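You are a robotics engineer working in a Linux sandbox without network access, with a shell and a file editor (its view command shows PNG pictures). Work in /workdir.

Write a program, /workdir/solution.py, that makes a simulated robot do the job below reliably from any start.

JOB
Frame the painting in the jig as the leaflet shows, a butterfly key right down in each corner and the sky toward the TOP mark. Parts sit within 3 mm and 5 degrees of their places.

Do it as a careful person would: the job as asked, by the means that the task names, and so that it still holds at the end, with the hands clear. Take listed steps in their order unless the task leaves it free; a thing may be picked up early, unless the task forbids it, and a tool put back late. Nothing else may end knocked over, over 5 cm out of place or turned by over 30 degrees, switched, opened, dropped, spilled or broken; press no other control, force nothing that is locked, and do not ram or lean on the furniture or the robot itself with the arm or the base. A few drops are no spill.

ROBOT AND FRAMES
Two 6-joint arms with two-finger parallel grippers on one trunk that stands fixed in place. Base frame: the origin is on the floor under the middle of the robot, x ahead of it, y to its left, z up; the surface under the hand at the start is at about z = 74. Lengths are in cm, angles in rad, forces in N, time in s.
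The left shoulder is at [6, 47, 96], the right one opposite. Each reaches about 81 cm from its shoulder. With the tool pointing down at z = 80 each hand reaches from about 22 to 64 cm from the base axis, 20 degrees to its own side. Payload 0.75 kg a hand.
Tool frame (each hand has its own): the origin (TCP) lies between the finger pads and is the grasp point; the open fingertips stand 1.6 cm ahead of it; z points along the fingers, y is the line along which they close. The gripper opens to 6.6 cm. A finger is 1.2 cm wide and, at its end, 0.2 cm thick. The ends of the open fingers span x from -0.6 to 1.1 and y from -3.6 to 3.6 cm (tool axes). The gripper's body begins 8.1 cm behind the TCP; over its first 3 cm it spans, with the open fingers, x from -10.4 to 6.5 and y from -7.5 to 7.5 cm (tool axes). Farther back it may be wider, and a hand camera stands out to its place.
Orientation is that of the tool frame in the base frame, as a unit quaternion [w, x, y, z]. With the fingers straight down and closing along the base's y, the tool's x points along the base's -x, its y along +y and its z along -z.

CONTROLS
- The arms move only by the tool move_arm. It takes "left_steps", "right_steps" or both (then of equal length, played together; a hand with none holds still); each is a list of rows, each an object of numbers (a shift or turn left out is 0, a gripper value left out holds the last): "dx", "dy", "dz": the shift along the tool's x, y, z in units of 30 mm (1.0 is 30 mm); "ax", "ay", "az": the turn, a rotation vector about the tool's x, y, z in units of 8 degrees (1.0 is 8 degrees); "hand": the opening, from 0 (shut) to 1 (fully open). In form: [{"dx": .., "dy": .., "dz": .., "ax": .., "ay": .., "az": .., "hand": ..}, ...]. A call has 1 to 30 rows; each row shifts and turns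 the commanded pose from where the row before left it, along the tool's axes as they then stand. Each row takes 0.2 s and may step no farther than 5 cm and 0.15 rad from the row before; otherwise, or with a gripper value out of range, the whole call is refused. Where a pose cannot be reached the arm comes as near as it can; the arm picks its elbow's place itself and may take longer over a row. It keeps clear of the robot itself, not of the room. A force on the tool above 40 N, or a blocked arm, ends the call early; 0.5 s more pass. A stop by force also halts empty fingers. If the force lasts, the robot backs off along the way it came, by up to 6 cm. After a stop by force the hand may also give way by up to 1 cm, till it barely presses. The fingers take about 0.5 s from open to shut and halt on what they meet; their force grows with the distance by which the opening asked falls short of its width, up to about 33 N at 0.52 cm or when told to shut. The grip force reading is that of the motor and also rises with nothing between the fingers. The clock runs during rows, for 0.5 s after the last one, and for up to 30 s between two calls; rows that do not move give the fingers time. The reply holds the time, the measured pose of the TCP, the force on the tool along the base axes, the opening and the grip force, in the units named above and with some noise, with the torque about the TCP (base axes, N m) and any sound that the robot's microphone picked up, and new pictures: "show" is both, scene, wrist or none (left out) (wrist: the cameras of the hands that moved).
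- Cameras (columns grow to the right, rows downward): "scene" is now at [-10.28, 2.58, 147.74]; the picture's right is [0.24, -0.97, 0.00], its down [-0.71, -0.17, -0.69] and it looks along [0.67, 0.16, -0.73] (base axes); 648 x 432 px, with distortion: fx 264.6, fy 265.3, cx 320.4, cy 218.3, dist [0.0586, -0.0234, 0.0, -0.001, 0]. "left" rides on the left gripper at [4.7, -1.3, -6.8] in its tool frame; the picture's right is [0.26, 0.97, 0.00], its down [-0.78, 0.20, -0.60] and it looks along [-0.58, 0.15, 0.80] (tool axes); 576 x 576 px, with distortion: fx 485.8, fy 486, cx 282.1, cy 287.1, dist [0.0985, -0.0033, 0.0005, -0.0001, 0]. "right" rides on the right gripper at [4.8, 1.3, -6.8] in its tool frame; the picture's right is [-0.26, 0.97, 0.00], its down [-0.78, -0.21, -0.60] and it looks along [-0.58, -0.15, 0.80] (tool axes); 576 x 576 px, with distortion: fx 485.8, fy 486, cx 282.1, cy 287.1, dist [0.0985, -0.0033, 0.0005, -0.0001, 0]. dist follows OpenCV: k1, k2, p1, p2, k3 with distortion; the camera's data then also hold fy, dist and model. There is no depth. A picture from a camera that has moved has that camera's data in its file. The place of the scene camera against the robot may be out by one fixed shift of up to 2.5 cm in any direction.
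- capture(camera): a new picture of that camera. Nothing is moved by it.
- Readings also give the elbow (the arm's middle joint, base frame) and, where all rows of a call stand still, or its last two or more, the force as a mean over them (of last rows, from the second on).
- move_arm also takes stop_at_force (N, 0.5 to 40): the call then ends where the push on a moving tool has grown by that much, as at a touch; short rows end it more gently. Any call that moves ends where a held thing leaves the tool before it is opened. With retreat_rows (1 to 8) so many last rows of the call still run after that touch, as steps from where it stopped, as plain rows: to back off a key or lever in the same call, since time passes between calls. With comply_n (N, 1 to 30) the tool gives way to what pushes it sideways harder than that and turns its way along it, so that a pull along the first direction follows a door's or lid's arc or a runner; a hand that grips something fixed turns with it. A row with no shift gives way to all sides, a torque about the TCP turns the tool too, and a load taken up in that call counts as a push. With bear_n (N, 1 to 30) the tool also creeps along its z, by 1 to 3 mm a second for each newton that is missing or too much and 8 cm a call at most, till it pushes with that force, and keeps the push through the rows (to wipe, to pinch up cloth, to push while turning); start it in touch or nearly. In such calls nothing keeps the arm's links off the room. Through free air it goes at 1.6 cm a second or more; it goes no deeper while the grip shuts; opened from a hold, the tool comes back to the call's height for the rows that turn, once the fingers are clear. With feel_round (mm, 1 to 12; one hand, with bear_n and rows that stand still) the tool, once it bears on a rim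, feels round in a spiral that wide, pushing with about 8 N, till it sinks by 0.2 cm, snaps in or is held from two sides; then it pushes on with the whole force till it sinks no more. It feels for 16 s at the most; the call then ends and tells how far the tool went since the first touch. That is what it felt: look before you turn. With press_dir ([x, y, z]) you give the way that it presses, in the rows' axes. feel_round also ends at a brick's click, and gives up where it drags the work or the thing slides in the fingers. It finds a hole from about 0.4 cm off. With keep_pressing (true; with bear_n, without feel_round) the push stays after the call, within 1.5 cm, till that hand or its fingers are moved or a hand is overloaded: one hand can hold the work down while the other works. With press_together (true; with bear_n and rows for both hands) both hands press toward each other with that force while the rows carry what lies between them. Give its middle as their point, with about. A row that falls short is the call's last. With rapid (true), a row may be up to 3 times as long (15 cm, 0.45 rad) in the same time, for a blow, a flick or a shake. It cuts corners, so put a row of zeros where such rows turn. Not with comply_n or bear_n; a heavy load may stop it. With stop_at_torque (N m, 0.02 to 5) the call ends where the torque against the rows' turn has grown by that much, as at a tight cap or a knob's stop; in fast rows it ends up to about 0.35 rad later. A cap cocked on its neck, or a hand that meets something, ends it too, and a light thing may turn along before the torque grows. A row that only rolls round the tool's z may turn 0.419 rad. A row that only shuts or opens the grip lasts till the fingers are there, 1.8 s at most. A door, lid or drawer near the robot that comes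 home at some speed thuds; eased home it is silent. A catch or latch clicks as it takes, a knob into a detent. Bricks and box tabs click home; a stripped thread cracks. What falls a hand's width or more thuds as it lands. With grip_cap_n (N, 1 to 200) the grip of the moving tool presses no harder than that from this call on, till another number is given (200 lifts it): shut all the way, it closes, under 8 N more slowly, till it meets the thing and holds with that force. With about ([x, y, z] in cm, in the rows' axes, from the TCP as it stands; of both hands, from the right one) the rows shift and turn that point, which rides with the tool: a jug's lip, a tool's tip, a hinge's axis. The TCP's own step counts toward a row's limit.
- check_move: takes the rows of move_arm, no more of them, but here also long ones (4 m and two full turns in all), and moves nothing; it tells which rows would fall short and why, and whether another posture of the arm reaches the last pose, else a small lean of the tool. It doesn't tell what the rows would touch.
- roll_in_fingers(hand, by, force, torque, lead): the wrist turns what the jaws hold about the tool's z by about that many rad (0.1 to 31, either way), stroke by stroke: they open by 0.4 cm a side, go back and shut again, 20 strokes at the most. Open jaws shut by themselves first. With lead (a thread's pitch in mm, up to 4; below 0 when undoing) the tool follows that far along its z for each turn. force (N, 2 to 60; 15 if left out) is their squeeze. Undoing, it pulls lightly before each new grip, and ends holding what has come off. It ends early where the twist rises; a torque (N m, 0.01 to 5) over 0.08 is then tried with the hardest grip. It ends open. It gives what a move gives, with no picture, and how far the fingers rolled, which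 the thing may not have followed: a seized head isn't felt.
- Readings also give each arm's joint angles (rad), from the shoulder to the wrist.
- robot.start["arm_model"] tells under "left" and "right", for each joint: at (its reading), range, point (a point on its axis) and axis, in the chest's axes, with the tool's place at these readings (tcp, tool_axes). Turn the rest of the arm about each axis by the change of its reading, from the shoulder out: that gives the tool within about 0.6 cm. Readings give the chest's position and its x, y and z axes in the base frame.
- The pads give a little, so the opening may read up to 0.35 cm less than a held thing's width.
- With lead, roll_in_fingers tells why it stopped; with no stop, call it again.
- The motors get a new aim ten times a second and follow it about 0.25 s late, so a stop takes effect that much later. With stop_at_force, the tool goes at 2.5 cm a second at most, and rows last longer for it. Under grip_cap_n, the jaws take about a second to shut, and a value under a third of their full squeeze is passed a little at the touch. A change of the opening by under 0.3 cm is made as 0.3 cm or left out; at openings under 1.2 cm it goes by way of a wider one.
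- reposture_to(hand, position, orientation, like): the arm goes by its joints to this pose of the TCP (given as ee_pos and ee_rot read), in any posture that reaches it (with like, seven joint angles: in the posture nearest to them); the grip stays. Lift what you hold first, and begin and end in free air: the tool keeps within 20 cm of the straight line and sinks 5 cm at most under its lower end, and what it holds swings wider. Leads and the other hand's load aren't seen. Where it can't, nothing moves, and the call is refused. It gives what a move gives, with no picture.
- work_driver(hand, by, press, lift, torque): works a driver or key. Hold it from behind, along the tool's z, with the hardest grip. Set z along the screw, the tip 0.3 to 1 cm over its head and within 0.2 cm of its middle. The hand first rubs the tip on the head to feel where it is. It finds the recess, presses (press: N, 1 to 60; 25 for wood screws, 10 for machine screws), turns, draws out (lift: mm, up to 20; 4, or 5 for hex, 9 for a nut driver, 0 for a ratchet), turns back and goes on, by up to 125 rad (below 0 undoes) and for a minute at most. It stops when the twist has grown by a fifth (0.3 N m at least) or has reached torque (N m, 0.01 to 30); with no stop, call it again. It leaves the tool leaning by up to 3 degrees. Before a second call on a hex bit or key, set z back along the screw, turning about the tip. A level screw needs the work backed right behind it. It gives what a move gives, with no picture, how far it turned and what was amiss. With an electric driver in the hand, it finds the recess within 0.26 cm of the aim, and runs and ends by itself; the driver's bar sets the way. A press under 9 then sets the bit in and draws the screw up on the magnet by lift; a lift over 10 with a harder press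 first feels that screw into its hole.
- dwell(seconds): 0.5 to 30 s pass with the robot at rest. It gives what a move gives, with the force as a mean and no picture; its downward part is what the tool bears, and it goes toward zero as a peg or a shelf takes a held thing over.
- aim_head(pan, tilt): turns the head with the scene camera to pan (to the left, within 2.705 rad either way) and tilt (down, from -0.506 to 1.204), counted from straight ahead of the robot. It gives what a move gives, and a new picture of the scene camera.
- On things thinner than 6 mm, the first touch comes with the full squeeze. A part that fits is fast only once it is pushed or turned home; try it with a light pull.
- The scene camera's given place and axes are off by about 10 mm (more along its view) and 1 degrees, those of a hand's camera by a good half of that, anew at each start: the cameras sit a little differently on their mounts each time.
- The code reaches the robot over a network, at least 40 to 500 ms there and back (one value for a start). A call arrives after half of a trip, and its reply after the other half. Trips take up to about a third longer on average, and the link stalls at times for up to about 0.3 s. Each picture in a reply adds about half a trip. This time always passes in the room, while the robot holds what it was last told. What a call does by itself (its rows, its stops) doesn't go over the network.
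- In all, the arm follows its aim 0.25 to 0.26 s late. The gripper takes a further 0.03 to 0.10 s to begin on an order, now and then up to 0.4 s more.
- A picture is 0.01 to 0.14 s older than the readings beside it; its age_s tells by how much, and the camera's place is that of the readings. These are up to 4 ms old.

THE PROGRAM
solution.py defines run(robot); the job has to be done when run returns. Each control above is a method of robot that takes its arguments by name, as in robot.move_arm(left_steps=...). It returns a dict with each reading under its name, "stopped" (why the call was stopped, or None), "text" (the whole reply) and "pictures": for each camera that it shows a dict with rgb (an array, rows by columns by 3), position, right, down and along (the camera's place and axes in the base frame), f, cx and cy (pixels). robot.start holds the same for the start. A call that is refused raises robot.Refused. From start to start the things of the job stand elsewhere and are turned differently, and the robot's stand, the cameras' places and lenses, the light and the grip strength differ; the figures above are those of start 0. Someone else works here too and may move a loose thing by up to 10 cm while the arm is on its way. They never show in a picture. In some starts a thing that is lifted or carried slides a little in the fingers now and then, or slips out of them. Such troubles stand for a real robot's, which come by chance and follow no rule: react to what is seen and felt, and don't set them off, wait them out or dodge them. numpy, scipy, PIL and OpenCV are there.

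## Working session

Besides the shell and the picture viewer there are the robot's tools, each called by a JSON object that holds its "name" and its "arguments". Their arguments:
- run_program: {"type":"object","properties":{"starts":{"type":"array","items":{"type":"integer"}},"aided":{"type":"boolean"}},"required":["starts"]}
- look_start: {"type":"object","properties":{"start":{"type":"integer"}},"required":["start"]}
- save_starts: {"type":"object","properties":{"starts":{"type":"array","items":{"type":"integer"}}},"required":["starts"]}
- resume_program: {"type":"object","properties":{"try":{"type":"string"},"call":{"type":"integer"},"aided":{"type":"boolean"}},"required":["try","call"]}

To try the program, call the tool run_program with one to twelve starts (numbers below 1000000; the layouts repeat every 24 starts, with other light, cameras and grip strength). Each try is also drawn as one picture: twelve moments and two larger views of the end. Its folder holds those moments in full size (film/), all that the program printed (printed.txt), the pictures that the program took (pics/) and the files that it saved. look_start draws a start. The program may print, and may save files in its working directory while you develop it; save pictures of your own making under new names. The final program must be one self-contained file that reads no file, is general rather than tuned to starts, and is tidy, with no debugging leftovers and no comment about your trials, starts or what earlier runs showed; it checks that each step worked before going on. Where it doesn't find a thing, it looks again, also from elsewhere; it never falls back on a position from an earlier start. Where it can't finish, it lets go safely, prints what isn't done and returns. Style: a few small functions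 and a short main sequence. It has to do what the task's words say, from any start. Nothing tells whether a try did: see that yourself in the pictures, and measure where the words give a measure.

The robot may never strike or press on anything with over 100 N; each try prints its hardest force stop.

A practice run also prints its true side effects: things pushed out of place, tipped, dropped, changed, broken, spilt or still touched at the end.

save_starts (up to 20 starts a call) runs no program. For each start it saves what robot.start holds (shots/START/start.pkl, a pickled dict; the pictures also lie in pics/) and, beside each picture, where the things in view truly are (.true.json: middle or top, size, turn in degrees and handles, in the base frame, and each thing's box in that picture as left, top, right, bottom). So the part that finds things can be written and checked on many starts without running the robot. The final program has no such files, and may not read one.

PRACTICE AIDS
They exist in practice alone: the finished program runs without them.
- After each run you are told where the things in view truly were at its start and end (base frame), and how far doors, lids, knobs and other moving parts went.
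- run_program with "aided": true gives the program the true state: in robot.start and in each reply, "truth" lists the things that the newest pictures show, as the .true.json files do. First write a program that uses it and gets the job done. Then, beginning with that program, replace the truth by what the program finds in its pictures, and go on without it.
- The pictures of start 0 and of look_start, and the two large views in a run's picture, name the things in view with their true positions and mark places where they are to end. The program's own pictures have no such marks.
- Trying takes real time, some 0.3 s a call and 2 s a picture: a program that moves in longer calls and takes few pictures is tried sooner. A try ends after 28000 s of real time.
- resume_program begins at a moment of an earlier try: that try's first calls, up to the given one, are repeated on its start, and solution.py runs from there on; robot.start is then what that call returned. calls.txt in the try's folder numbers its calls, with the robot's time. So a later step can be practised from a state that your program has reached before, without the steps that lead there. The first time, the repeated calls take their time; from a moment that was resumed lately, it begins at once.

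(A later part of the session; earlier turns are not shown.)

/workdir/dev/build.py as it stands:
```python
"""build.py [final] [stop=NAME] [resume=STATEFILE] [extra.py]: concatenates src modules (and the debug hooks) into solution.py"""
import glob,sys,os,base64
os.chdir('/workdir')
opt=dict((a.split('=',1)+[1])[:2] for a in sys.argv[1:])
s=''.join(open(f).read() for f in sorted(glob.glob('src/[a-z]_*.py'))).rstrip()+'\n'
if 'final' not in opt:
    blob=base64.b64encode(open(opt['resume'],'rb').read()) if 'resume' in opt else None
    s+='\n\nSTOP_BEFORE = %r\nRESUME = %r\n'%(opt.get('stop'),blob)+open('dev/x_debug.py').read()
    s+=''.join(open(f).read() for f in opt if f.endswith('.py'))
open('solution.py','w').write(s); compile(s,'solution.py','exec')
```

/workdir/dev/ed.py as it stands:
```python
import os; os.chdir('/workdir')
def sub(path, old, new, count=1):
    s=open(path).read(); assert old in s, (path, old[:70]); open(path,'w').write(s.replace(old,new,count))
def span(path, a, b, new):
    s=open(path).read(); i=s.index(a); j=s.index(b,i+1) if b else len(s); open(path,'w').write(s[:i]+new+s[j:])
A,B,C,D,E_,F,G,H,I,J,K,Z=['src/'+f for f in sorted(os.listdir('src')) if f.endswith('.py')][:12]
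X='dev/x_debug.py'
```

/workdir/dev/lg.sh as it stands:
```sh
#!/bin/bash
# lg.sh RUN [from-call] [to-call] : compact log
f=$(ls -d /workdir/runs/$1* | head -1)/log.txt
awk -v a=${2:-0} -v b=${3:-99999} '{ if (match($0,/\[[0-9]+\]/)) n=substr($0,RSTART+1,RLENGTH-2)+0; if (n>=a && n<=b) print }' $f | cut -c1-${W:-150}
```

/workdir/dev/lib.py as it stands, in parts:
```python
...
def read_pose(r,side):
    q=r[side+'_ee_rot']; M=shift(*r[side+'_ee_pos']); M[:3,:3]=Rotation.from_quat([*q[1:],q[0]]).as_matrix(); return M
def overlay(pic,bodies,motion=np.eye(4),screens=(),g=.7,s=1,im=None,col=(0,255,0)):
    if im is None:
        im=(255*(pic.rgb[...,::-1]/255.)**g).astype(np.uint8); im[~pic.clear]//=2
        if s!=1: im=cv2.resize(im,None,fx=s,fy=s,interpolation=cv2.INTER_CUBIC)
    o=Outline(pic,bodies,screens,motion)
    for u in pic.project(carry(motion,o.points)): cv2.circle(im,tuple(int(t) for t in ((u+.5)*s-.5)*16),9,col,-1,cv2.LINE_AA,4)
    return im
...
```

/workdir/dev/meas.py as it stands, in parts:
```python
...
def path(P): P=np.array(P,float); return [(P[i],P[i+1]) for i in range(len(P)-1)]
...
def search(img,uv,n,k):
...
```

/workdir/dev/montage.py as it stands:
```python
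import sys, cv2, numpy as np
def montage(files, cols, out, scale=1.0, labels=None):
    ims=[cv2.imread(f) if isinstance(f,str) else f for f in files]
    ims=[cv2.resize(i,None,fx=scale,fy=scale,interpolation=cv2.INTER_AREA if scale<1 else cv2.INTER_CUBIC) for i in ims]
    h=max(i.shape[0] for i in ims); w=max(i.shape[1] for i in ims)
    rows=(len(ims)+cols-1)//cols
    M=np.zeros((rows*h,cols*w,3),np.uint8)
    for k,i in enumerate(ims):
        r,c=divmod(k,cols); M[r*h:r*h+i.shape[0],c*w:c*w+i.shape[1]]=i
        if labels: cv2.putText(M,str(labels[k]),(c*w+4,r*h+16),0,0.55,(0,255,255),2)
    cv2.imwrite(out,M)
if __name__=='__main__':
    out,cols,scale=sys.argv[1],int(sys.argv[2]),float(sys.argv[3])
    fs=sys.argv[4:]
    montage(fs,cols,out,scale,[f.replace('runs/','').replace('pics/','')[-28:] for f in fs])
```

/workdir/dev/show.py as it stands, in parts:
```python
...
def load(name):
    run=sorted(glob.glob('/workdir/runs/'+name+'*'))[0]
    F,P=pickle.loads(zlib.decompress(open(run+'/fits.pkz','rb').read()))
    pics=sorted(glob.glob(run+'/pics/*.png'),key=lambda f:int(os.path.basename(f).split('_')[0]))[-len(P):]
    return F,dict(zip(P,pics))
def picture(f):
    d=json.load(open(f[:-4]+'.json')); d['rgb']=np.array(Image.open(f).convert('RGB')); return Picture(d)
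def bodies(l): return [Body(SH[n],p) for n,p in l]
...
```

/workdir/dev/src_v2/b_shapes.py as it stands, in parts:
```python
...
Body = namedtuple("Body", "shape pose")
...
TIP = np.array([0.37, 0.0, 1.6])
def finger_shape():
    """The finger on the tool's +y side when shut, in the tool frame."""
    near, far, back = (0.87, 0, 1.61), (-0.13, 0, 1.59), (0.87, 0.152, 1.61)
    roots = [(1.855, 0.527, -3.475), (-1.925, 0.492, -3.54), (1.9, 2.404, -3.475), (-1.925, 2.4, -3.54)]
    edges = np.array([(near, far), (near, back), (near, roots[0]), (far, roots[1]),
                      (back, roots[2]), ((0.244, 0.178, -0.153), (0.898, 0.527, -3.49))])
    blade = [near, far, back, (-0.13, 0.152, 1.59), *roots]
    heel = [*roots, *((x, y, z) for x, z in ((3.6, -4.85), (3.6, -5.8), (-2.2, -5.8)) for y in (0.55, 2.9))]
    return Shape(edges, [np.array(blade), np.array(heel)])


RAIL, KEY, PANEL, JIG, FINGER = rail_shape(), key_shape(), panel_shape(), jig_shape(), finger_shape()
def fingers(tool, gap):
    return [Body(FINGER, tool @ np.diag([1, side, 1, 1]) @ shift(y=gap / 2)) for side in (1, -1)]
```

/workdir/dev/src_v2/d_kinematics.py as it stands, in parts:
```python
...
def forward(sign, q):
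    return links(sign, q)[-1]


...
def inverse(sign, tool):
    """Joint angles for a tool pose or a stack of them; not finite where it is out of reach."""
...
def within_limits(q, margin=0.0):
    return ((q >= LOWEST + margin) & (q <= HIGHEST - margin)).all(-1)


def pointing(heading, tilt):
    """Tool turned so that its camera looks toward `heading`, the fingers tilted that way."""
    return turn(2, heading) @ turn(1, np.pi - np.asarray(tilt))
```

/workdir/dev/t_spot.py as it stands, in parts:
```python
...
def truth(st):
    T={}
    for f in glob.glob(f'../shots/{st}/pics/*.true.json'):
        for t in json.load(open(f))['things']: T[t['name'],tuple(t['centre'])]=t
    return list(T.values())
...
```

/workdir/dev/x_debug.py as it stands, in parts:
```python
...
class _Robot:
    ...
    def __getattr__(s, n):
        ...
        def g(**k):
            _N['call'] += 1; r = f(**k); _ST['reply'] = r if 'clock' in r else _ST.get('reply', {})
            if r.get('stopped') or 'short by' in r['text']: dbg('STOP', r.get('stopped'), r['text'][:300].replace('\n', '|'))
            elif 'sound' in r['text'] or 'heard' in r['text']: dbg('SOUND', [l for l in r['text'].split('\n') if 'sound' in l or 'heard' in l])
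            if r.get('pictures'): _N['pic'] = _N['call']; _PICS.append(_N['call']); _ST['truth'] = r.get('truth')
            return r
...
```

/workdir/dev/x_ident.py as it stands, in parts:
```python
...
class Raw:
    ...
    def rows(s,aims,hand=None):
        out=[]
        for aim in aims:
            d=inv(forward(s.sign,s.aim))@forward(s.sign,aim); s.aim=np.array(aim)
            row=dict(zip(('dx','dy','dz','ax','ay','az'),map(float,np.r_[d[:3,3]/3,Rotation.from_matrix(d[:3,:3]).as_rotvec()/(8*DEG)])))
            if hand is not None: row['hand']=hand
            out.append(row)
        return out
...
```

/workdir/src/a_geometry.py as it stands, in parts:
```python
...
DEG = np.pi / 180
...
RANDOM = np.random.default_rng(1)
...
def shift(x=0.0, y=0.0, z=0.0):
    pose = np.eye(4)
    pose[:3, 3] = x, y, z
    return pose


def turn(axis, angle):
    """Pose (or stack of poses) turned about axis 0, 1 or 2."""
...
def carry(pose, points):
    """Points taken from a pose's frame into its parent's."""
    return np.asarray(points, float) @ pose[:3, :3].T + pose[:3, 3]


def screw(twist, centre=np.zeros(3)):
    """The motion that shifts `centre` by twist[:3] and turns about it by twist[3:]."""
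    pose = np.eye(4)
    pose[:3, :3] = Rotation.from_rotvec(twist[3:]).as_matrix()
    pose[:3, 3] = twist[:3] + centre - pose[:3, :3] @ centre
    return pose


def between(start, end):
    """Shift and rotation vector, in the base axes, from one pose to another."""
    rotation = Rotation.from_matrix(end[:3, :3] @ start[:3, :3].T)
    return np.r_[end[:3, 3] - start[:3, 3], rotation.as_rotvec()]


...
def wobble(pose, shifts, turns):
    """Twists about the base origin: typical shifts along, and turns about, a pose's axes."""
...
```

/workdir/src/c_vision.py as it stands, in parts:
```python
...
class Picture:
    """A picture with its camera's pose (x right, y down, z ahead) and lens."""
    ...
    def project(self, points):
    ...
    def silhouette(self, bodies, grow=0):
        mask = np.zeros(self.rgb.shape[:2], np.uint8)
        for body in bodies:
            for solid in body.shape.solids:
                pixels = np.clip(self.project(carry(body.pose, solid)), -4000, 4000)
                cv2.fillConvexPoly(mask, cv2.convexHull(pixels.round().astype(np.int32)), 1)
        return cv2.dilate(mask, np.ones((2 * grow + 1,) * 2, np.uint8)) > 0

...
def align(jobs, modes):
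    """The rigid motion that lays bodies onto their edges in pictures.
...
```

```bash
cd /workdir; cat dev/lib.py | head -60; cat > dev/t_n0.py <<'E'
import sys; sys.path.insert(0,'/workdir/dev')
from show import *
F,files=load('024')
for c in (499,):
    pic=picture(files[c])
    for f in [f for f in F if f[0]==c][:1]:
        pic.pose=f[1]; b=bodies(f[3]); scr=bodies(f[4])
        print(inv(scr[0].pose)@b[0].pose, inv(scr[0].pose)@pic.pose)
        px=pic.project(carry(b[0].pose,KEY.points)); print(px.min(0),px.max(0))
        im=pic.rgb[...,::-1].copy(); m=pic.silhouette(scr); im[m]=im[m]*0.6+np.array([0,80,80])
        for p in px: cv2.circle(im,tuple(p.round().astype(int)),1,(0,0,255))
        cv2.imwrite('/workdir/dev/m.png',cv2.resize(im,None,fx=1.5,fy=1.5))
E
python3 dev/t_n0.py
```

```text
import glob,os,sys
_src=os.path.join(os.path.dirname(os.path.abspath(__file__)),'..','src')
for _f in sorted(glob.glob(_src+'/[a-y]_*.py')): exec(compile(open(_f).read(),_f,'exec'))
import pickle,time,json
from montage import montage
np.set_printoptions(precision=2,suppress=True,linewidth=190)
def read_pose(r,side):
    q=r[side+'_ee_rot']; M=shift(*r[side+'_ee_pos']); M[:3,:3]=Rotation.from_quat([*q[1:],q[0]]).as_matrix(); return M
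def overlay(pic,bodies,motion=np.eye(4),screens=(),g=.7,s=1,im=None,col=(0,255,0)):
    if im is None:
        im=(255*(pic.rgb[...,::-1]/255.)**g).astype(np.uint8); im[~pic.clear]//=2
        if s!=1: im=cv2.resize(im,None,fx=s,fy=s,interpolation=cv2.INTER_CUBIC)
    o=Outline(pic,bodies,screens,motion)
    for u in pic.project(carry(motion,o.points)): cv2.circle(im,tuple(int(t) for t in ((u+.5)*s-.5)*16),9,col,-1,cv2.LINE_AA,4)
    return im
def tw(t): return np.r_[t[:3],t[3:]/DEG]
[[-0.99  0.    0.17  0.29]
 [ 0.    1.   -0.01 -0.51]
 [-0.17 -0.01 -0.99  2.59]
 [ 0.    0.    0.    1.  ]] [[ 0.26 -0.77 -0.58  4.15]
 [ 0.97  0.2   0.16 -2.35]
 [-0.01 -0.6   0.8  -6.95]
 [ 0.    0.    0.    1.  ]]
[272.45 112.51] [378.81 256.51]
```

View /workdir/dev/m.png

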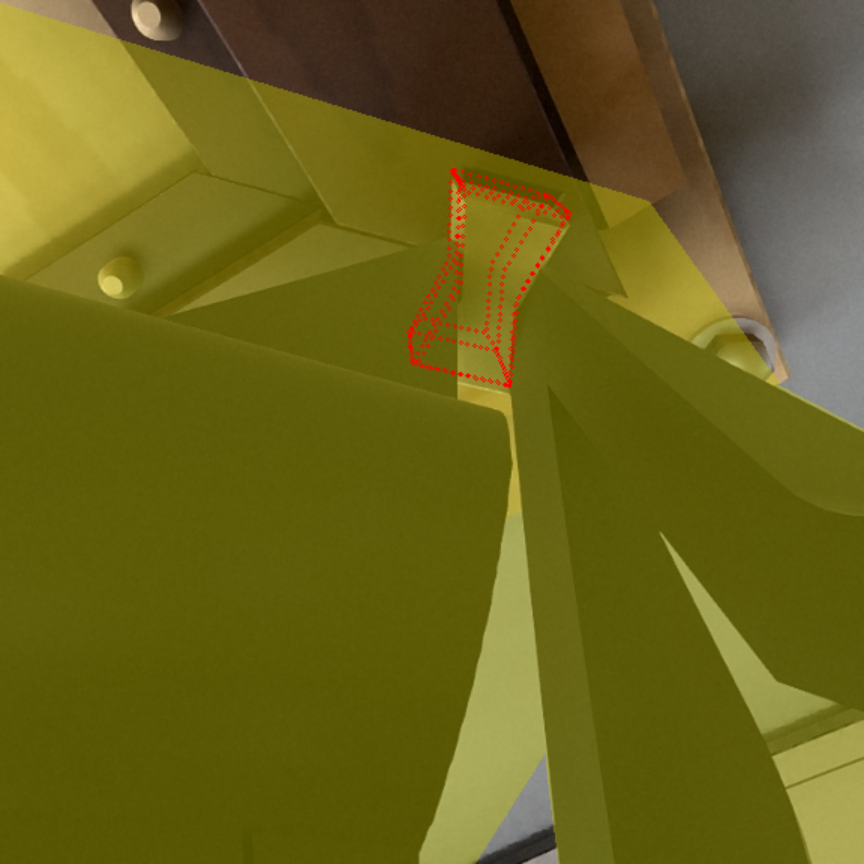

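```bash
cd /workdir; cat > dev/t_heel.py <<'E'
import sys; sys.path.insert(0,'/workdir/dev')
from show import *
ims=[];labs=[]
for run in sorted(glob.glob('/workdir/runs/*')):
    name=os.path.basename(run)
    if not os.path.exists(run+'/fits.pkz'): continue
    try: F,files=load(name)
    except Exception as e: print(name,e); continue
    ff=[f for f in F if f[3][0][0]=='F']
    for f in ff:
        m=inv(f[6][0])@f[1]
        print(name,f[0],'score %.2f'%f[6][1],m[:3,3], [round(b[1][1,3],2) for b in f[3]])
E
python3 dev/t_heel.py
```

```text
008_start12 too many values to unpack (expected 2)
009_start12 not enough values to unpack (expected 2, got 1)
010_start12 unhashable type: 'numpy.ndarray'
011_start12 too many values to unpack (expected 2)
012_start12 not enough values to unpack (expected 2, got 0)
013_start12 not enough values to unpack (expected 2, got 0)
014_start12 too many values to unpack (expected 2)
```

```bash
cd /workdir; cat dev/fing2.py | head -50; ls runs/007_start1/pics | head -30; ls runs/007_start1; ls runs/006_start36/pics | head -20
```

```text
from fing import *
def fingers(p,gap):
    E=[];S=[]
    for s in (1,-1):
        y=lambda t:s*(gap/2+t)
        zb=-3.5; zc=p['zc']
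        A=(p['xa'],y(p['y0']),1.6);B=(p['xb'],y(p['y0']),1.6);A1=(p['xa'],y(p['ta']),1.6);B1=(p['xb'],y(p['ta']),1.6)
        A2=(p['xa2'],y(p['yi']),zb);B2=(p['xb2'],y(p['yj']),zb);A3=(p['xa3'],y(p['tb']),zb);B3=(p['xb2'],y(p['tb']),zb)
        C=(p['xc'],y(p['y0']+(p['yi']-p['y0'])*(1.6-zc)/5.1),zc)
        E+=[(A,B),(A,A1),(A,A2),(B,B2),(A1,A3),(C,(p['h1'],y(p['yi']),zb)),(C,(p['h2'],y(p['yi']),zb))]
        S.append(np.array([A,B,A1,B1,A2,B2,A3,B3]))
    return np.array(E,float),S
par=dict(xa=.75,xb=-.25,y0=0,ta=.15,xa2=1.74,xa3=1.74,xb2=-1.6,yi=.3,yj=.35,tb=2.4,xc=.25,zc=-.5,h1=.85,h2=-.75)
groups=[]
tips={('12','right'):[(88,261),(112,301),(445,174),(447,226)],('12','left'):[(492,208),(467,250),(148,122),(144,175)],('36','right'):[(108,247),(129,283),(432,165),(435,211)]}
for st in ('12','36'):
    L=pickle.load(open(f'../runs/006_start{st}/log.pkl','rb'))
    for side,ii in (('right',range(0,5)),('left',range(6,11))):
        if (st,side) not in tips: continue
        c=toolcam(L[ii[0]],side); s=1 if side=='right' else -1
        M=pnp(c,[(.75,-3.3*s,1.6),(-.25,-3.3*s,1.6),(.75,3.3*s,1.6),(-.25,3.3*s,1.6)],tips[st,side],np.eye(4))
        uv=np.array(tips[st,side],float); P=np.array([(.75,-3.3*s,1.6),(-.25,-3.3*s,1.6),(.75,3.3*s,1.6),(-.25,3.3*s,1.6)])
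        x=least_squares(lambda x:(c.proj(P+x)-uv).ravel(),np.zeros(3)).x
        groups.append(dict(x=np.r_[x,0,0,0],c=c,v=[(toolcam(L[i],side),L[i][side+'_finger_gap']) for i in ii if not(st=='12' and side=='left' and i>7)]))
free=[k for k in par if k not in('xa',)]
fr=((np.arange(30)+.5)/30)[None,:,None]
def pts(p,gap):
    E,S=fingers(p,gap); D=np.repeat(E[:,1]-E[:,0],30,0); return (E[:,:1]*(1-fr)+E[:,1:]*fr).reshape(-1,3),D/np.linalg.norm(D,axis=1)[:,None],S
for k in (30,20,20,14,14,10,10,6,6,4,4,3,2,2):
    obs=[];ims=[]
    for gi,g in enumerate(groups):
        M=T(g['x']); c0=g['c']
        for c,gap in g['v']:
            P,D,S=pts(par,gap); uv=c0.proj(ap(M,P)); t=c0.proj(ap(M,P+.01*D))-uv; t/=np.linalg.norm(t,axis=1)[:,None]; n=np.stack([t[:,1],-t[:,0]],1)
            ok=~hidden(ap(np.linalg.inv(M),c0.p),P,[planes(s) for s in S],.01)&(uv>4).all(1)&(uv<571).all(1)
            if k>20: ok&=~np.isin(np.arange(len(ok))//30%7,[2,5,6])
            img=cv2.GaussianBlur(16*np.sqrt(c.rgb.astype(np.float32)),(0,0),0.7)
            d,s=search(img,uv[ok],n[ok],k); good=s>3; i=np.flatnonzero(ok)[good]
            obs.append((gi,gap,i,uv[i]+d[good,None]*n[i],n[i],np.minimum(1,s[good]/20))); ims.append(draw(dict(cam=c,vis=uv[ok]),1,.5))
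    def res(x):
        p=dict(par); p.update(zip(free,x)); X=x[len(free):].reshape(-1,6)
        return np.concatenate([w*((groups[gi]['c'].proj(ap(T(X[gi]),pts(p,gap)[0][i]))-q)*n).sum(1) for gi,gap,i,q,n,w in obs]+[X[:,3:].ravel()*100,(x[:len(free)]-[par[f] for f in free])*2])
    o=least_squares(res,np.r_[[par[f] for f in free],np.concatenate([g['x'] for g in groups])],loss='cauchy',f_scale=k*.15,max_nfev=8); x=o.x
    par.update(zip(free,x))
    for g,X in zip(groups,x[len(free):].reshape(-1,6)): g['x']=X
print(np.median(np.abs(o.fun)),{k:round(float(v),3) for k,v in par.items()})
for g in groups: print(g['x'][:3],np.degrees(g['x'][3:]))
montage([ims[i] for i in (0,2,4,5,7,10)],3,'m.png')
000_left.json
000_left.png
000_right.json
000_right.png
000_scene.json
000_scene.png
006_scene.json
006_scene.png
calls.txt
film
film.png
log.pkl
pics
printed.txt
solution.py
000_left.json
000_left.png
000_right.json
000_right.png
000_scene.json
000_scene.png
003_right.json
003_right.png
005_right.json
005_right.png
006_right.json
006_right.png
007_right.json
007_right.png
009_right.json
009_right.png
010_right.json
010_right.png
013_left.json
013_left.png
```

```bash
cd /workdir; cat > dev/t_heel.py <<'E'
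import sys; sys.path.insert(0,'/workdir/dev')
from show import *
ims=[];labs=[]; G=[]
for st in ('12','36'):
    L=pickle.load(open(f'/workdir/runs/006_start{st}/log.pkl','rb'))
    for side,ii in (('right',range(0,5)),('left',range(6,11))):
        jobs=[]
        for i in ii:
            r=L[i]; p=Picture(r['pictures'][side]); mount=inv(read_pose(r,side))@p.pose; p.pose=mount
            jobs.append((p,fingers(np.eye(4),r[side+'_finger_gap']),[],r[side+'_finger_gap']))
        fit=align([j[:3] for j in jobs if j[3]>2.4],wobble(mount,0.55,0.5*DEG)); m=inv(fit.motion)@mount
        print(st,side,'%.2f'%fit.score,m[:3,3],[round(j[3],2) for j in jobs])
        for j in jobs: j[0].pose=m
        G.append(jobs)
        for j in sorted(jobs,key=lambda j:j[3])[:2]:
            im=(255*(j[0].rgb[...,::-1]/255.)**.5).astype(np.uint8).copy(); mk=j[0].silhouette(j[1]).astype(np.uint8)
            cv2.drawContours(im,cv2.findContours(mk,cv2.RETR_LIST,cv2.CHAIN_APPROX_NONE)[0],-1,(0,255,0),1)
            ims.append(im); labs.append('%s %s %.1f'%(st,side,j[3]))
pickle.dump([[(j[0].rgb,j[0].pose,j[0].focal,j[0].middle,j[0].dist,j[3]) for j in g] for g in G],open('/workdir/dev/heel.pkl','wb'))
montage(ims,4,'/workdir/dev/m.png',0.85,labs)
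E
python3 dev/t_heel.py
```

```text
12 right 0.55 [ 4.85  1.51 -6.14] [6.6, 4.99, 3.31, 1.61, 0.6]
12 left 0.65 [ 4.16 -1.86 -6.95] [6.6, 4.99, 3.31, 1.7, 0.6]
36 right 0.66 [ 5.07  1.55 -7.08] [6.6, 5.01, 3.3, 1.7, 0.6]
36 left 0.64 [ 4.45 -1.23 -6.44] [6.6, 5.01, 3.3, 1.7, 0.6]
```

View /workdir/dev/m.png

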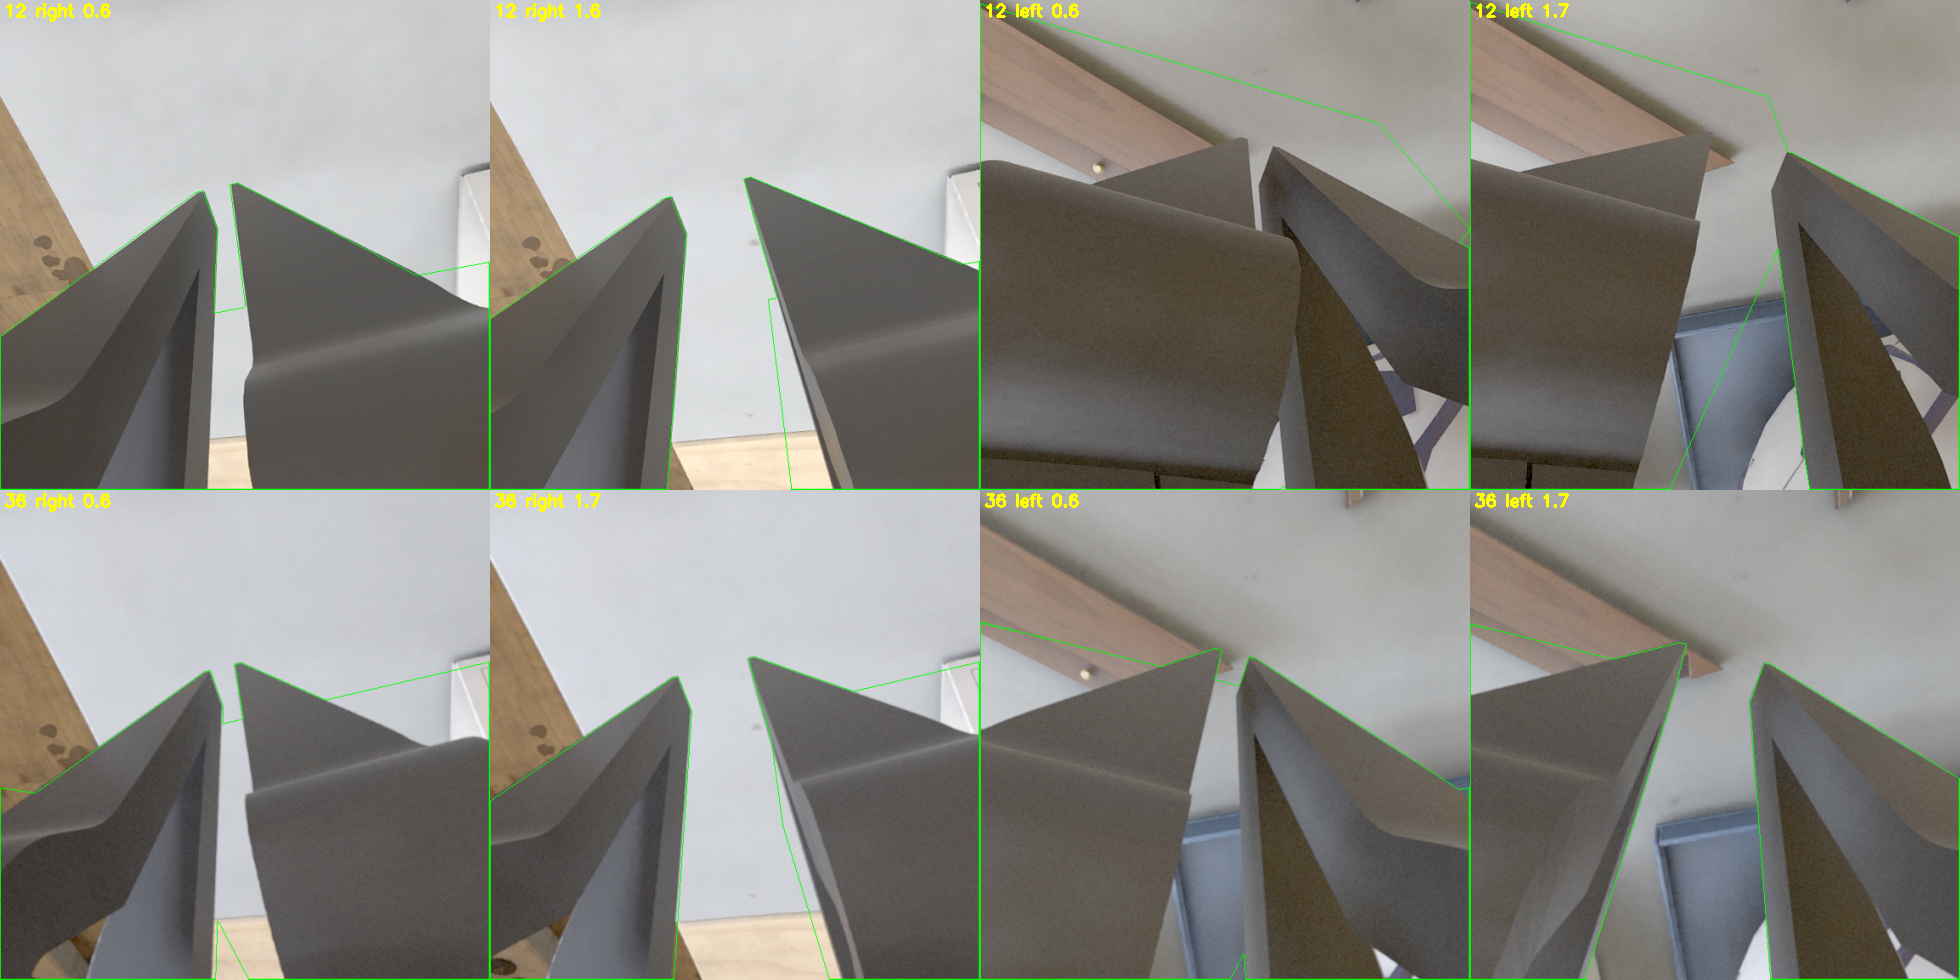

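```bash
cd /workdir; cat > dev/t_heel2.py <<'E'
import sys; sys.path.insert(0,'/workdir/dev')
from show import *
from scipy.optimize import least_squares
G=pickle.load(open('/workdir/dev/heel.pkl','rb'))
def pic(g,i):
    rgb,pose,f,m,d,gap=G[g][i]; p=Picture(dict(rgb=rgb,position=pose[:3,3],right=pose[:3,0],down=pose[:3,1],along=pose[:3,2],f=f[0],fy=f[1],cx=m[0],cy=m[1],dist=d)); return p,gap
obs=[(0,4,1,(291,441)),(1,4,-1,(373,288)),(1,3,-1,(269,261)),(2,4,1,(291,359)),(2,3,1,(361,347)),(3,4,-1,(247,359)),(3,3,-1,(174,341))]
P=[pic(g,i) for g,i,*_ in obs]
def res(x): return np.concatenate([p.project(np.array([x[0],s*(x[1]+gap/2),x[2]]))-uv for (p,gap),(_,_,s,uv) in zip(P,obs)])
o=least_squares(res,[3,0.55,-4.8]); print(o.x,o.fun)
E
python3 dev/t_heel2.py
```

```text
[ 2.43  0.58 -4.34] [ -9.11   3.82 -18.54  -4.98   5.63   4.65  -3.31   1.13  -3.91  -0.55   8.81  -2.41 -11.55  -1.6 ]
```

```bash
cd /workdir; python3 - <<'E'
import sys; sys.path.insert(0,'dev')
from ed import *
sub(B,"for x, z in ((3.6, -4.85), (3.6, -5.8), (-2.2, -5.8)) for y in (0.55, 2.9))]","for x, z in ((2.45, -4.3), (2.5, -6), (-2.2, -6)) for y in (0.55, 2.9))]")
E
python3 dev/t_heel.py
```

```text
12 right 0.55 [ 4.85  1.51 -6.14] [6.6, 4.99, 3.31, 1.61, 0.6]
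12 left 0.65 [ 4.19 -1.85 -6.94] [6.6, 4.99, 3.31, 1.7, 0.6]
36 right 0.66 [ 5.07  1.55 -7.08] [6.6, 5.01, 3.3, 1.7, 0.6]
36 left 0.65 [ 4.45 -1.23 -6.44] [6.6, 5.01, 3.3, 1.7, 0.6]
```

View /workdir/dev/m.png

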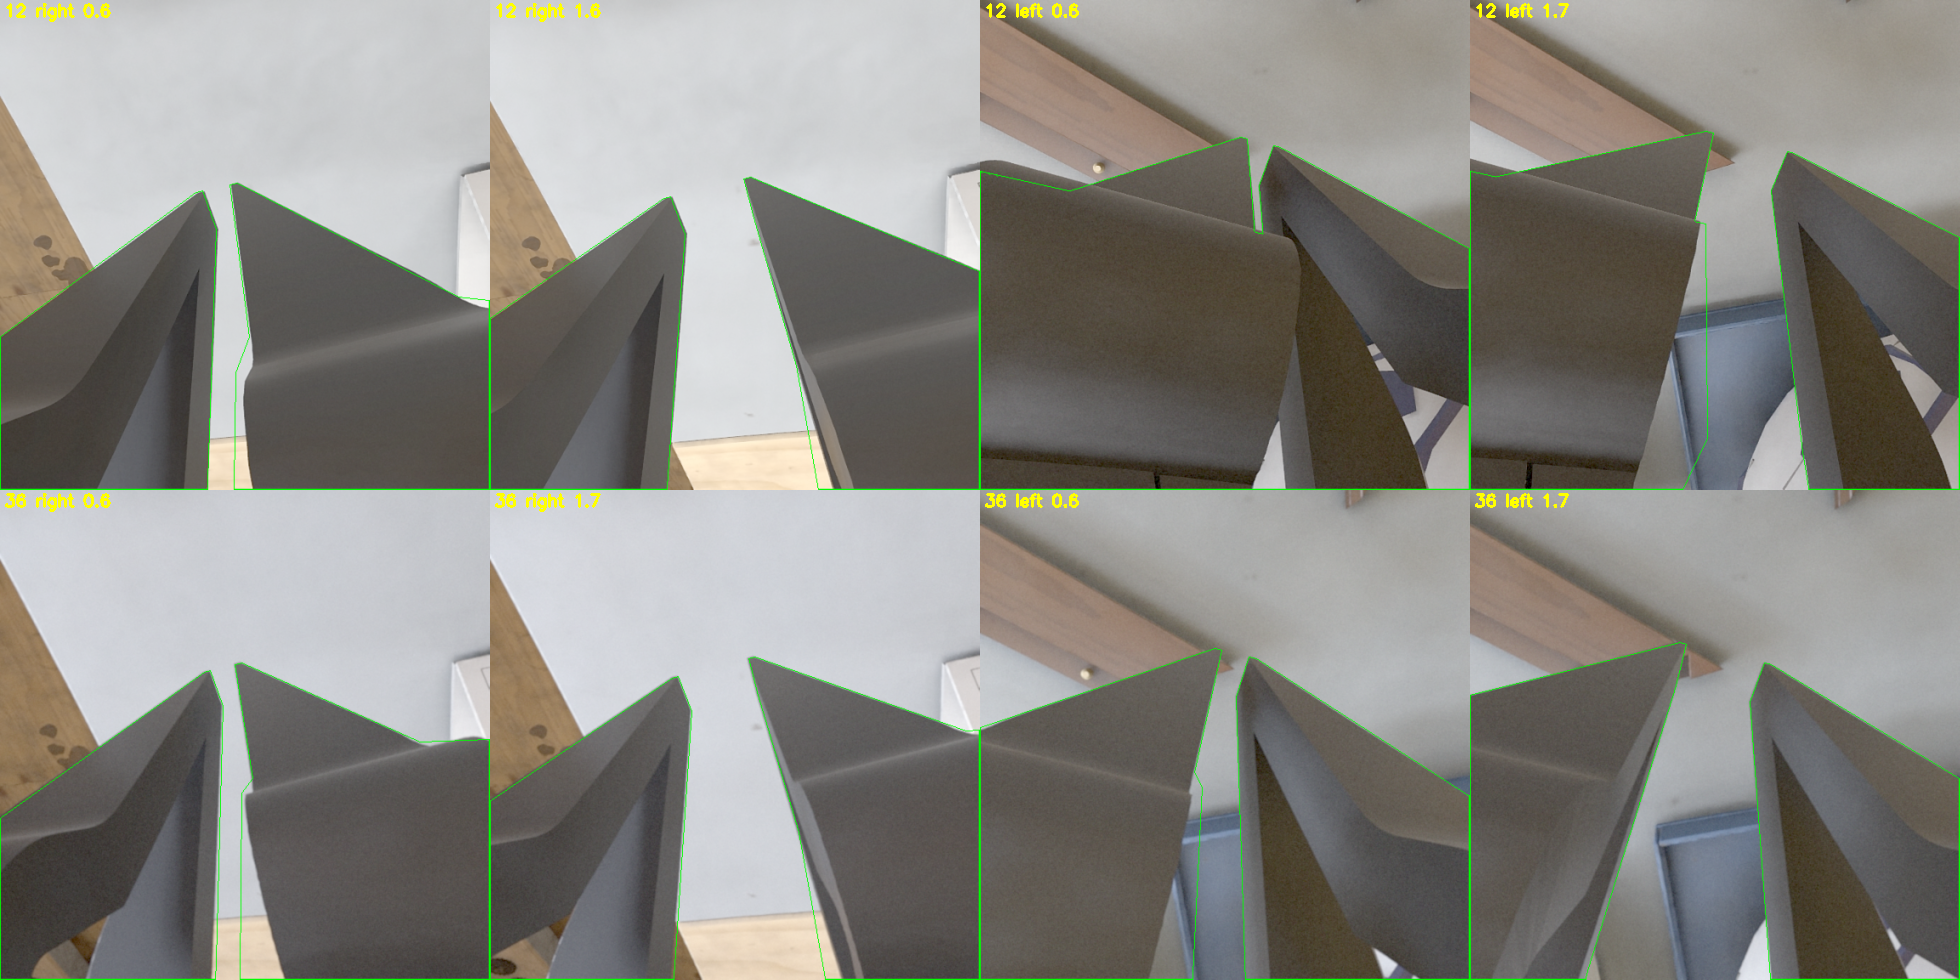

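```bash
cd /workdir; cat > dev/t_grip.py <<'E'
import sys; sys.path.insert(0,'/workdir/dev')
from show import *
import re
def cases(run,letter='K'):
    F,files=load(run); truth={}
    for l in open(glob.glob('/workdir/runs/'+run+'*')[0]+'/log.txt'):
        m=re.search(r'\[(\d+)\] =line_up .* truth (.*)',l)
        if m: truth[int(m[1])]=m[2]
    seen=set()
    for f in F:
        if f[3][0][0]==letter and len(f[3])==1 and [n for n,_ in f[4]]==['F','F'] and f[0] not in seen:
            seen.add(f[0]); pic=picture(files[f[0]]); pic.pose=f[1]
            a,b=f[4][0][1],f[4][1][1]; gap=norm(a[:3,3]-b[:3,3]); tool=a@shift(y=-gap/2)
            yield f[0],pic,tool,gap,f[3][0][1],truth.get(f[0],'')
if __name__=='__main__':
  for c,pic,tool,gap,key,tr in cases(sys.argv[1]):
    if not tr: continue
    out=[]
    for ang in (-18,-12,-6,0,6,12,18):
        g=tool@shift(TIP[0],0,1.2)@turn(1,ang*DEG)@shift(-TIP[0],0,-1.2)@inv(tool)@key
        fit=align([(pic,[Body(KEY,g)],fingers(tool,gap))],wobble(tool@shift(TIP[0],0,1.2),[0.3,0.06,0.3],np.array([1,3,1])*DEG))
        P=fit.motion@g; piv=(tool[:3,:3].T@between(key,P)[3:])[1]/DEG
        out.append('%.2f@%+3.0f/%2.0f'%(fit.score,piv,np.arccos(P[2,2])/DEG))
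    print(c,'tilt %3.0f gap %.1f'%(np.arcsin(tool[2,0])/DEG*-1,gap),' '.join(out),'n',fit.count,tr[-22:])
E
time python3 dev/t_grip.py 024
```

```text
312 tilt  21 gap 1.0 0.70@ -0/ 1 0.72@ +0/ 1 0.72@ +0/ 1 0.73@ +0/ 1 0.72@ +0/ 1 0.72@ +1/ 1 0.70@ +1/ 1 n 164  0.4, 78.0], 44.0, 3)]
356 tilt -42 gap 2.1 0.67@ -1/ 0 0.68@ -1/ 0 0.68@ -0/ 0 0.67@ -0/ 0 0.68@ +0/ 1 0.66@ +0/ 1 0.43@+16/16 n 142 5.4, 78.0], 135.0, 1)]
377 tilt -43 gap 2.1 0.78@ -1/ 1 0.79@ -1/ 1 0.79@ -1/ 1 0.79@ -1/ 1 0.79@ -1/ 1 0.56@+10/12 0.50@+17/18 n 143 5.4, 78.1], 135.0, 2)]
404 tilt -43 gap 2.1 0.74@ -2/ 0 0.75@ -2/ 0 0.76@ -1/ 1 0.77@ -1/ 1 0.75@ -1/ 1 0.56@+10/12 0.51@+17/19 n 143 5.4, 78.3], 135.0, 2)]
420 tilt -43 gap 2.1 0.76@ -2/ 0 0.77@ -2/ 1 0.78@ -1/ 1 0.78@ -1/ 1 0.77@ -1/ 1 0.57@+10/12 0.50@+16/18 n 141 5.4, 78.3], 135.0, 2)]
438 tilt -44 gap 2.1 0.74@ -0/ 0 0.76@ +0/ 1 0.76@ +0/ 1 0.76@ +0/ 1 0.76@ +1/ 1 0.75@ +1/ 1 0.49@+14/14 n 133 5.5, 78.1], 135.0, 2)]
460 tilt -44 gap 2.1 0.78@ -0/ 0 0.79@ -0/ 1 0.79@ +0/ 1 0.79@ +0/ 1 0.78@ +0/ 1 0.77@ +0/ 1 0.57@+12/13 n 156 5.4, 78.1], 135.0, 1)]
472 tilt -44 gap 2.1 0.72@ -1/ 1 0.73@ -0/ 1 0.74@ -0/ 1 0.75@ +0/ 1 0.74@ +1/ 2 0.58@+12/13 0.56@+19/20 n 134 2.5, 76.0], -14.0, 2)]
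499 tilt -10 gap 1.0 0.51@ -7/ 7 0.70@ -0/ 1 0.71@ +0/ 1 0.71@ +0/ 1 0.71@ +0/ 1 0.70@ +0/ 1 0.70@ +1/ 1 n 138 5.4, 77.8], -45.0, 1)]
505 tilt -10 gap 1.0 0.39@-17/17 0.45@-10/10 0.70@ +6/ 6 0.71@ +6/ 6 0.71@ +6/ 6 0.71@ +6/ 6 0.72@ +6/ 6 n 141 5.4, 78.2], -45.0, 5)]
511 tilt -10 gap 1.0 0.32@-18/17 0.41@ -7/ 7 0.43@ -6/ 6 0.67@ +8/ 8 0.67@ +8/ 8 0.67@ +8/ 8 0.67@ +8/ 8 n 142 5.4, 78.2], -45.0, 7)]
521 tilt -10 gap 1.0 0.37@-12/12 0.40@ -7/ 7 0.41@ -6/ 6 0.67@ +9/ 9 0.67@ +9/ 9 0.67@ +9/ 9 0.67@ +9/ 9 n 144 5.5, 78.0], -46.0, 8)]
558 tilt -10 gap 1.0 0.66@ -1/ 1 0.67@ -1/ 1 0.68@ -1/ 1 0.68@ -0/ 1 0.68@ -0/ 0 0.68@ +0/ 0 0.59@ +2/ 2 n 157 0.5, 78.0], 135.0, 2)]
615 tilt -39 gap 0.9 0.45@ -8/ 8 0.50@ -6/ 6 0.54@ -1/ 1 0.55@ -0/ 0 0.51@ +5/ 5 0.46@+12/12 0.45@+14/14 n 124 5.6, 77.8], 45.0, 13)]
627 tilt -40 gap 0.8 0.39@-12/11 0.49@ -3/ 3 0.51@ -1/ 0 0.54@ +2/ 3 0.48@ +5/ 6 0.49@+12/13 0.46@+14/15 n 117 .8, 75.9], 120.0, 13)]
647 tilt -10 gap 1.0 0.45@-16/16 0.55@ -9/ 9 0.73@ +1/ 1 0.73@ +1/ 1 0.72@ +2/ 1 0.72@ +2/ 1 0.72@ +2/ 1 n 137 .5, 78.1], -135.0, 1)]
real	0m13.203s
user	0m25.502s
sys	0m0.076s
```

```bash
cd /workdir; cat > dev/t_grip2.py <<'E'
from t_grip import *
ims=[]
for c,pic,tool,gap,key,tr in cases('024'):
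    if c not in (596,598,600,615,627): continue
    out=[]
    for k in range(14):
        piv=tool@shift(TIP[0],0,1.2)
        g=piv@screw(np.r_[0,0,0,RANDOM.normal(size=3)*8*DEG])@inv(piv)@key
        fit=align([(pic,[Body(KEY,g)],fingers(tool,gap))],wobble(piv,[0.3,0.15,0.3],np.array([4,4,4])*DEG))
        P=fit.motion@g; out.append((fit.score,(tool[:3,:3].T@between(key,P)[3:])/DEG,(key[:3,:3].T@between(key,P)[3:])/DEG,np.arccos(P[2,2])/DEG,P))
    out.sort(key=lambda o:-o[0])
    print(c,gap,tr)
    for o in out[:4]: print('   %.2f tool %s key %s tilt %.0f'%o[:4])
    im=overlay(pic,[Body(KEY,out[0][4])],np.eye(4),fingers(tool,gap),s=2.5,col=(0,0,255)); u,v=(pic.project(carry(out[0][4],[0,0,.8]))*2.5).astype(int); ims.append(im[v-280:v+280,u-280:u+280])
montage(ims,3,'/workdir/dev/m.png',1.0,list(range(len(ims))))
E
cd dev; time python3 t_grip2.py; W=150 ./lg.sh 024 587 630 | grep -v align
```

```text
598 0.9399999999999938 
   0.63 tool [-6.58 -4.16 -6.28] key [-9.01  4.11  1.37] tilt 10
   0.62 tool [-7.8  -0.54 -5.88] key [-9.76  0.49  0.34] tilt 10
   0.62 tool [-6.46  1.19 -4.42] key [-7.82 -1.23 -0.08] tilt 8
   0.59 tool [-2.93  3.9  -1.88] key [-3.46 -3.92 -0.14] tilt 5
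615 0.8600000000000044 [([32.8, 15.6, 77.8], 45.0, 13)]
   0.67 tool [-9.81  2.34 -8.76] key [-13.16  -2.19   0.59] tilt 13
   0.66 tool [-11.66  -0.24 -10.33] key [-15.56   0.41   0.65] tilt 16
   0.65 tool [-8.19  0.91 -7.19] key [-10.9   -0.79   0.4 ] tilt 11
   0.65 tool [-11.83  -0.36 -10.1 ] key [-15.55   0.54   0.36] tilt 16
627 0.8399999999999989 [([25.9, 4.8, 75.9], 120.0, 13)]
   0.60 tool [-9.21  2.28 -8.41] key [-12.48  -2.14   0.69] tilt 13
   0.59 tool [-7.84 -0.21 -7.98] key [-11.12   0.34   1.23] tilt 11
   0.58 tool [-2.22 -0.57 -3.13] key [-3.69  0.61  1.03] tilt 3
   0.55 tool [-0.94 -1.44 -2.71] key [-2.42  1.46  1.51] tilt 2
[587] =misfit [0.08 0.03] (33.76 0.11 75.82 y-43.8 t0.3) off (0.03 -0.03 0.02 y1.7 t0.3)
[587] #### fill bottom left key t=998 real=683
[587] pick right key (52.51 -26.34 74.00 y59.7 t0.0) tilt -35 x 0.2 w 1.0
  [588] =route r q[0.23 0.43 1.95 0.98 0.51 1.57] miss [-4. -5.  3.  8.  8. -3.]
  [589] =check_part True (52.93 -26.76 74.00 y59.4 t0.0)
  [590] =to r 3.4 off [ 0.05  0.03 -0.3 ] [-0.2  0.1  0.1] F[-3. -1.  2.]
  [591] =check_part True (52.88 -26.76 74.00 y59.3 t0.0)
  [592] =to r 1.2 off [ 0.09 -0.1  -0.03] [-0.2 -0.3 -0.1] F[-4. -2.  2.]
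  [594] =to r 1.2 off [ 0.   -0.08 -0.01] [ 0.   0.1 -0.4] F[-3. -1.  2.]
  [594] on r 1.2 off [ 0.   -0.08 -0.01] [ 0.   0.1 -0.4] F[-3. -1.  2.]
  [595] =on r 0.0 off [ 0.05 -0.04  0.05] [-0.  -0.  -0.3] F[-3. -1.  3.]
  [596] =fingers_to 0.00 -> 0.94
[597] put bottom left key (33.77 15.25 75.80 y44.7 t0.0)
  [600] =route r q[ 1.24  0.96  0.91 -0.34  0.7  -2.44] miss [ -1. -10.  13.   4.  -2.   6.]
  [603] =to r 2.1 off [ 0.16  0.07 -0.2 ] [-0.   0.1 -0.3] F[-2. -7.  2.]
    [606] =to r 0.9 off [-0.13  0.04  0.01] [-0.  -0.1  0.5] F[ 0. -4.  2.]
    [608] =to r 0.9 off [ 0.05 -0.07 -0.15] [-0.   0.1  0.1] F[-1. -7.  2.]
    [611] =to r 0.9 off [-0.05 -0.03 -0.04] [ 0.  -0.  -0.2] F[-1. -5.  2.]
    [614] =to r 0.9 off [-0.04 -0.08 -0.11] [-0.2 -0.1 -0.3] F[-1. -6.  2.]
  [615] =line_up (33.87 15.23 77.17 y44.7 t0.1) truth [([32.8, 15.6, 77.8], 45.0, 13)]
  [615] on r 0.9 off [ 0.08 -0.01 -0.01] [-0.2 -0.2 -0.2] F[-1. -6.  2.]
    [616] STOP None clock: 1054.0|left_ee_pos: [25.87, 49.94, 102.13]|left_ee_rot: [0.002, 0.004, 1.0, 0.001]|left_contact_force: [-0.1, 0.0, 0.3]|lef
    [617] TROUBLE the right arm was stopped: out of reach
  [617] TROUBLE the right arm was stopped: out of reach
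[617] put table (27.00 4.00 74.00 y120.0 t0.0)
  [620] =route r q[0.97 0.71 1.56 1.01 0.76 1.39] miss [-1. -2. -1. -3.  2.  5.]
  [623] =to r 2.2 off [ 0.16 -0.11 -0.11] [ 0.3 -0.3  0.3] F[-2. -3.  2.]
    [626] =to r 1.0 off [-0.05  0.06 -0.02] [-0.2  0.3  0. ] F[-2. -3.  2.]
  [627] =line_up (27.03 4.15 75.00 y120.0 t0.5) truth [([25.9, 4.8, 75.9], 120.0, 13)]
  [627] on r 1.0 off [0.04 0.14 0.01] [-0.2  0.   0.2] F[-2. -3.  2.]
  [628] =on r 0.0 off [0.03 0.17 0.03] [ 0.1 -0.1  0.1] F[-2. -4.  3.]
  [628] let_go (27.03 4.17 74.03 y120.1 t0.1)
    [629] =fingers_to 1.92 -> 1.92
[630] pick left key (27.03 4.17 74.00 y120.1 t0.0) tilt -10 x 0.1 w 1.0
real	0m5.611s
user	0m9.903s
sys	0m0.083s
```

View /workdir/dev/m.png

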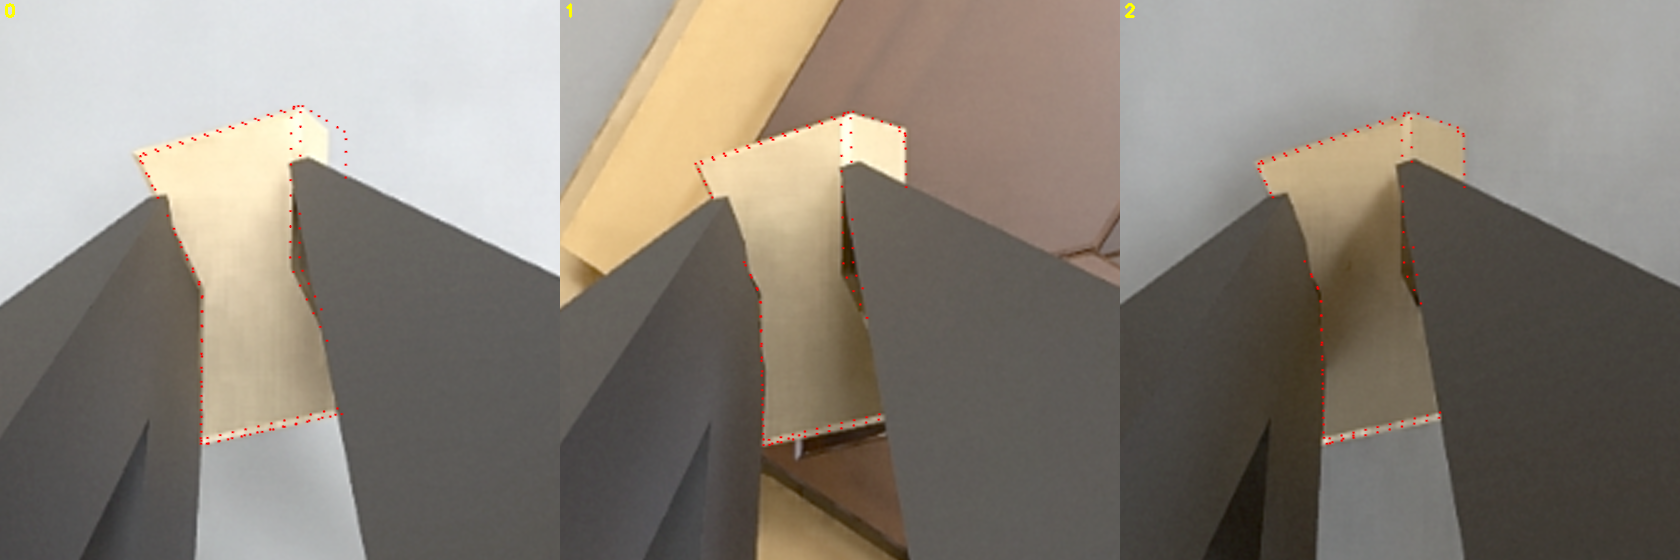

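```bash
cd /workdir; cat > dev/x_short.py <<'E'
def run(robot):
    out=[]
    rng=np.random.default_rng(5)
    for side,sign in (('right',-1),('left',1)):
        q0=np.delete(robot.start[side+'_joint angles'],2)
        T=[]
        if side=='right':
            for q in ([1.24,.96,.91,-.34,.7,-2.44],[1.16,.42,1.89,-.72,.81,-1.23]):
                P=forward(sign,np.array(q))
                T+=[inverse(sign,shift(z=-d)@P) for d in (0,2,4,6,8)]
        while len(T)<(260 if side=='right' else 120):
            P=shift(rng.uniform(20,48),rng.uniform(-25,25),rng.uniform(77,95))@pointing(rng.uniform(-np.pi,np.pi),rng.uniform(-42,42)*DEG)@turn(2,rng.choice([0,0,0,1,2,3])*np.pi/2)
            q=inverse(sign,P)
            if within_limits(q,.07) and q[2]>.45 and q[4]>.35: T.append(q)
        for q in T:
            poses=forward(sign,np.linspace(q0,q,16)); rows=[]
            for step in inv(poses[:-1])@poses[1:]:
                v=np.r_[step[:3,3]/3,Rotation.from_matrix(step[:3,:3]).as_rotvec()/(8*DEG)]
                rows.append(dict(zip(("dx","dy","dz","ax","ay","az"),v.tolist())))
            try: t=robot.check_move(**{side+'_steps':rows})['text']
            except robot.Refused as e: t='REFUSED '+str(e)
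            out.append((side,q,t))
    pickle.dump(out,open('short.pkl','wb'))
    for o in out[:10:2]: print(o[1],o[2][:260])
E
python3 - <<'E'
import sys; sys.path.insert(0,'dev')
from ed import *
sub(X,"r['text'][:300].replace('\\n', '|')","[l for l in r['text'].split('\\n') if not l.startswith(('left_', 'right_', 'chest', 'head', 'clock'))], _ST.get('q')")
E
python3 dev/build.py dev/x_short.py
```

```text
(no output)
```

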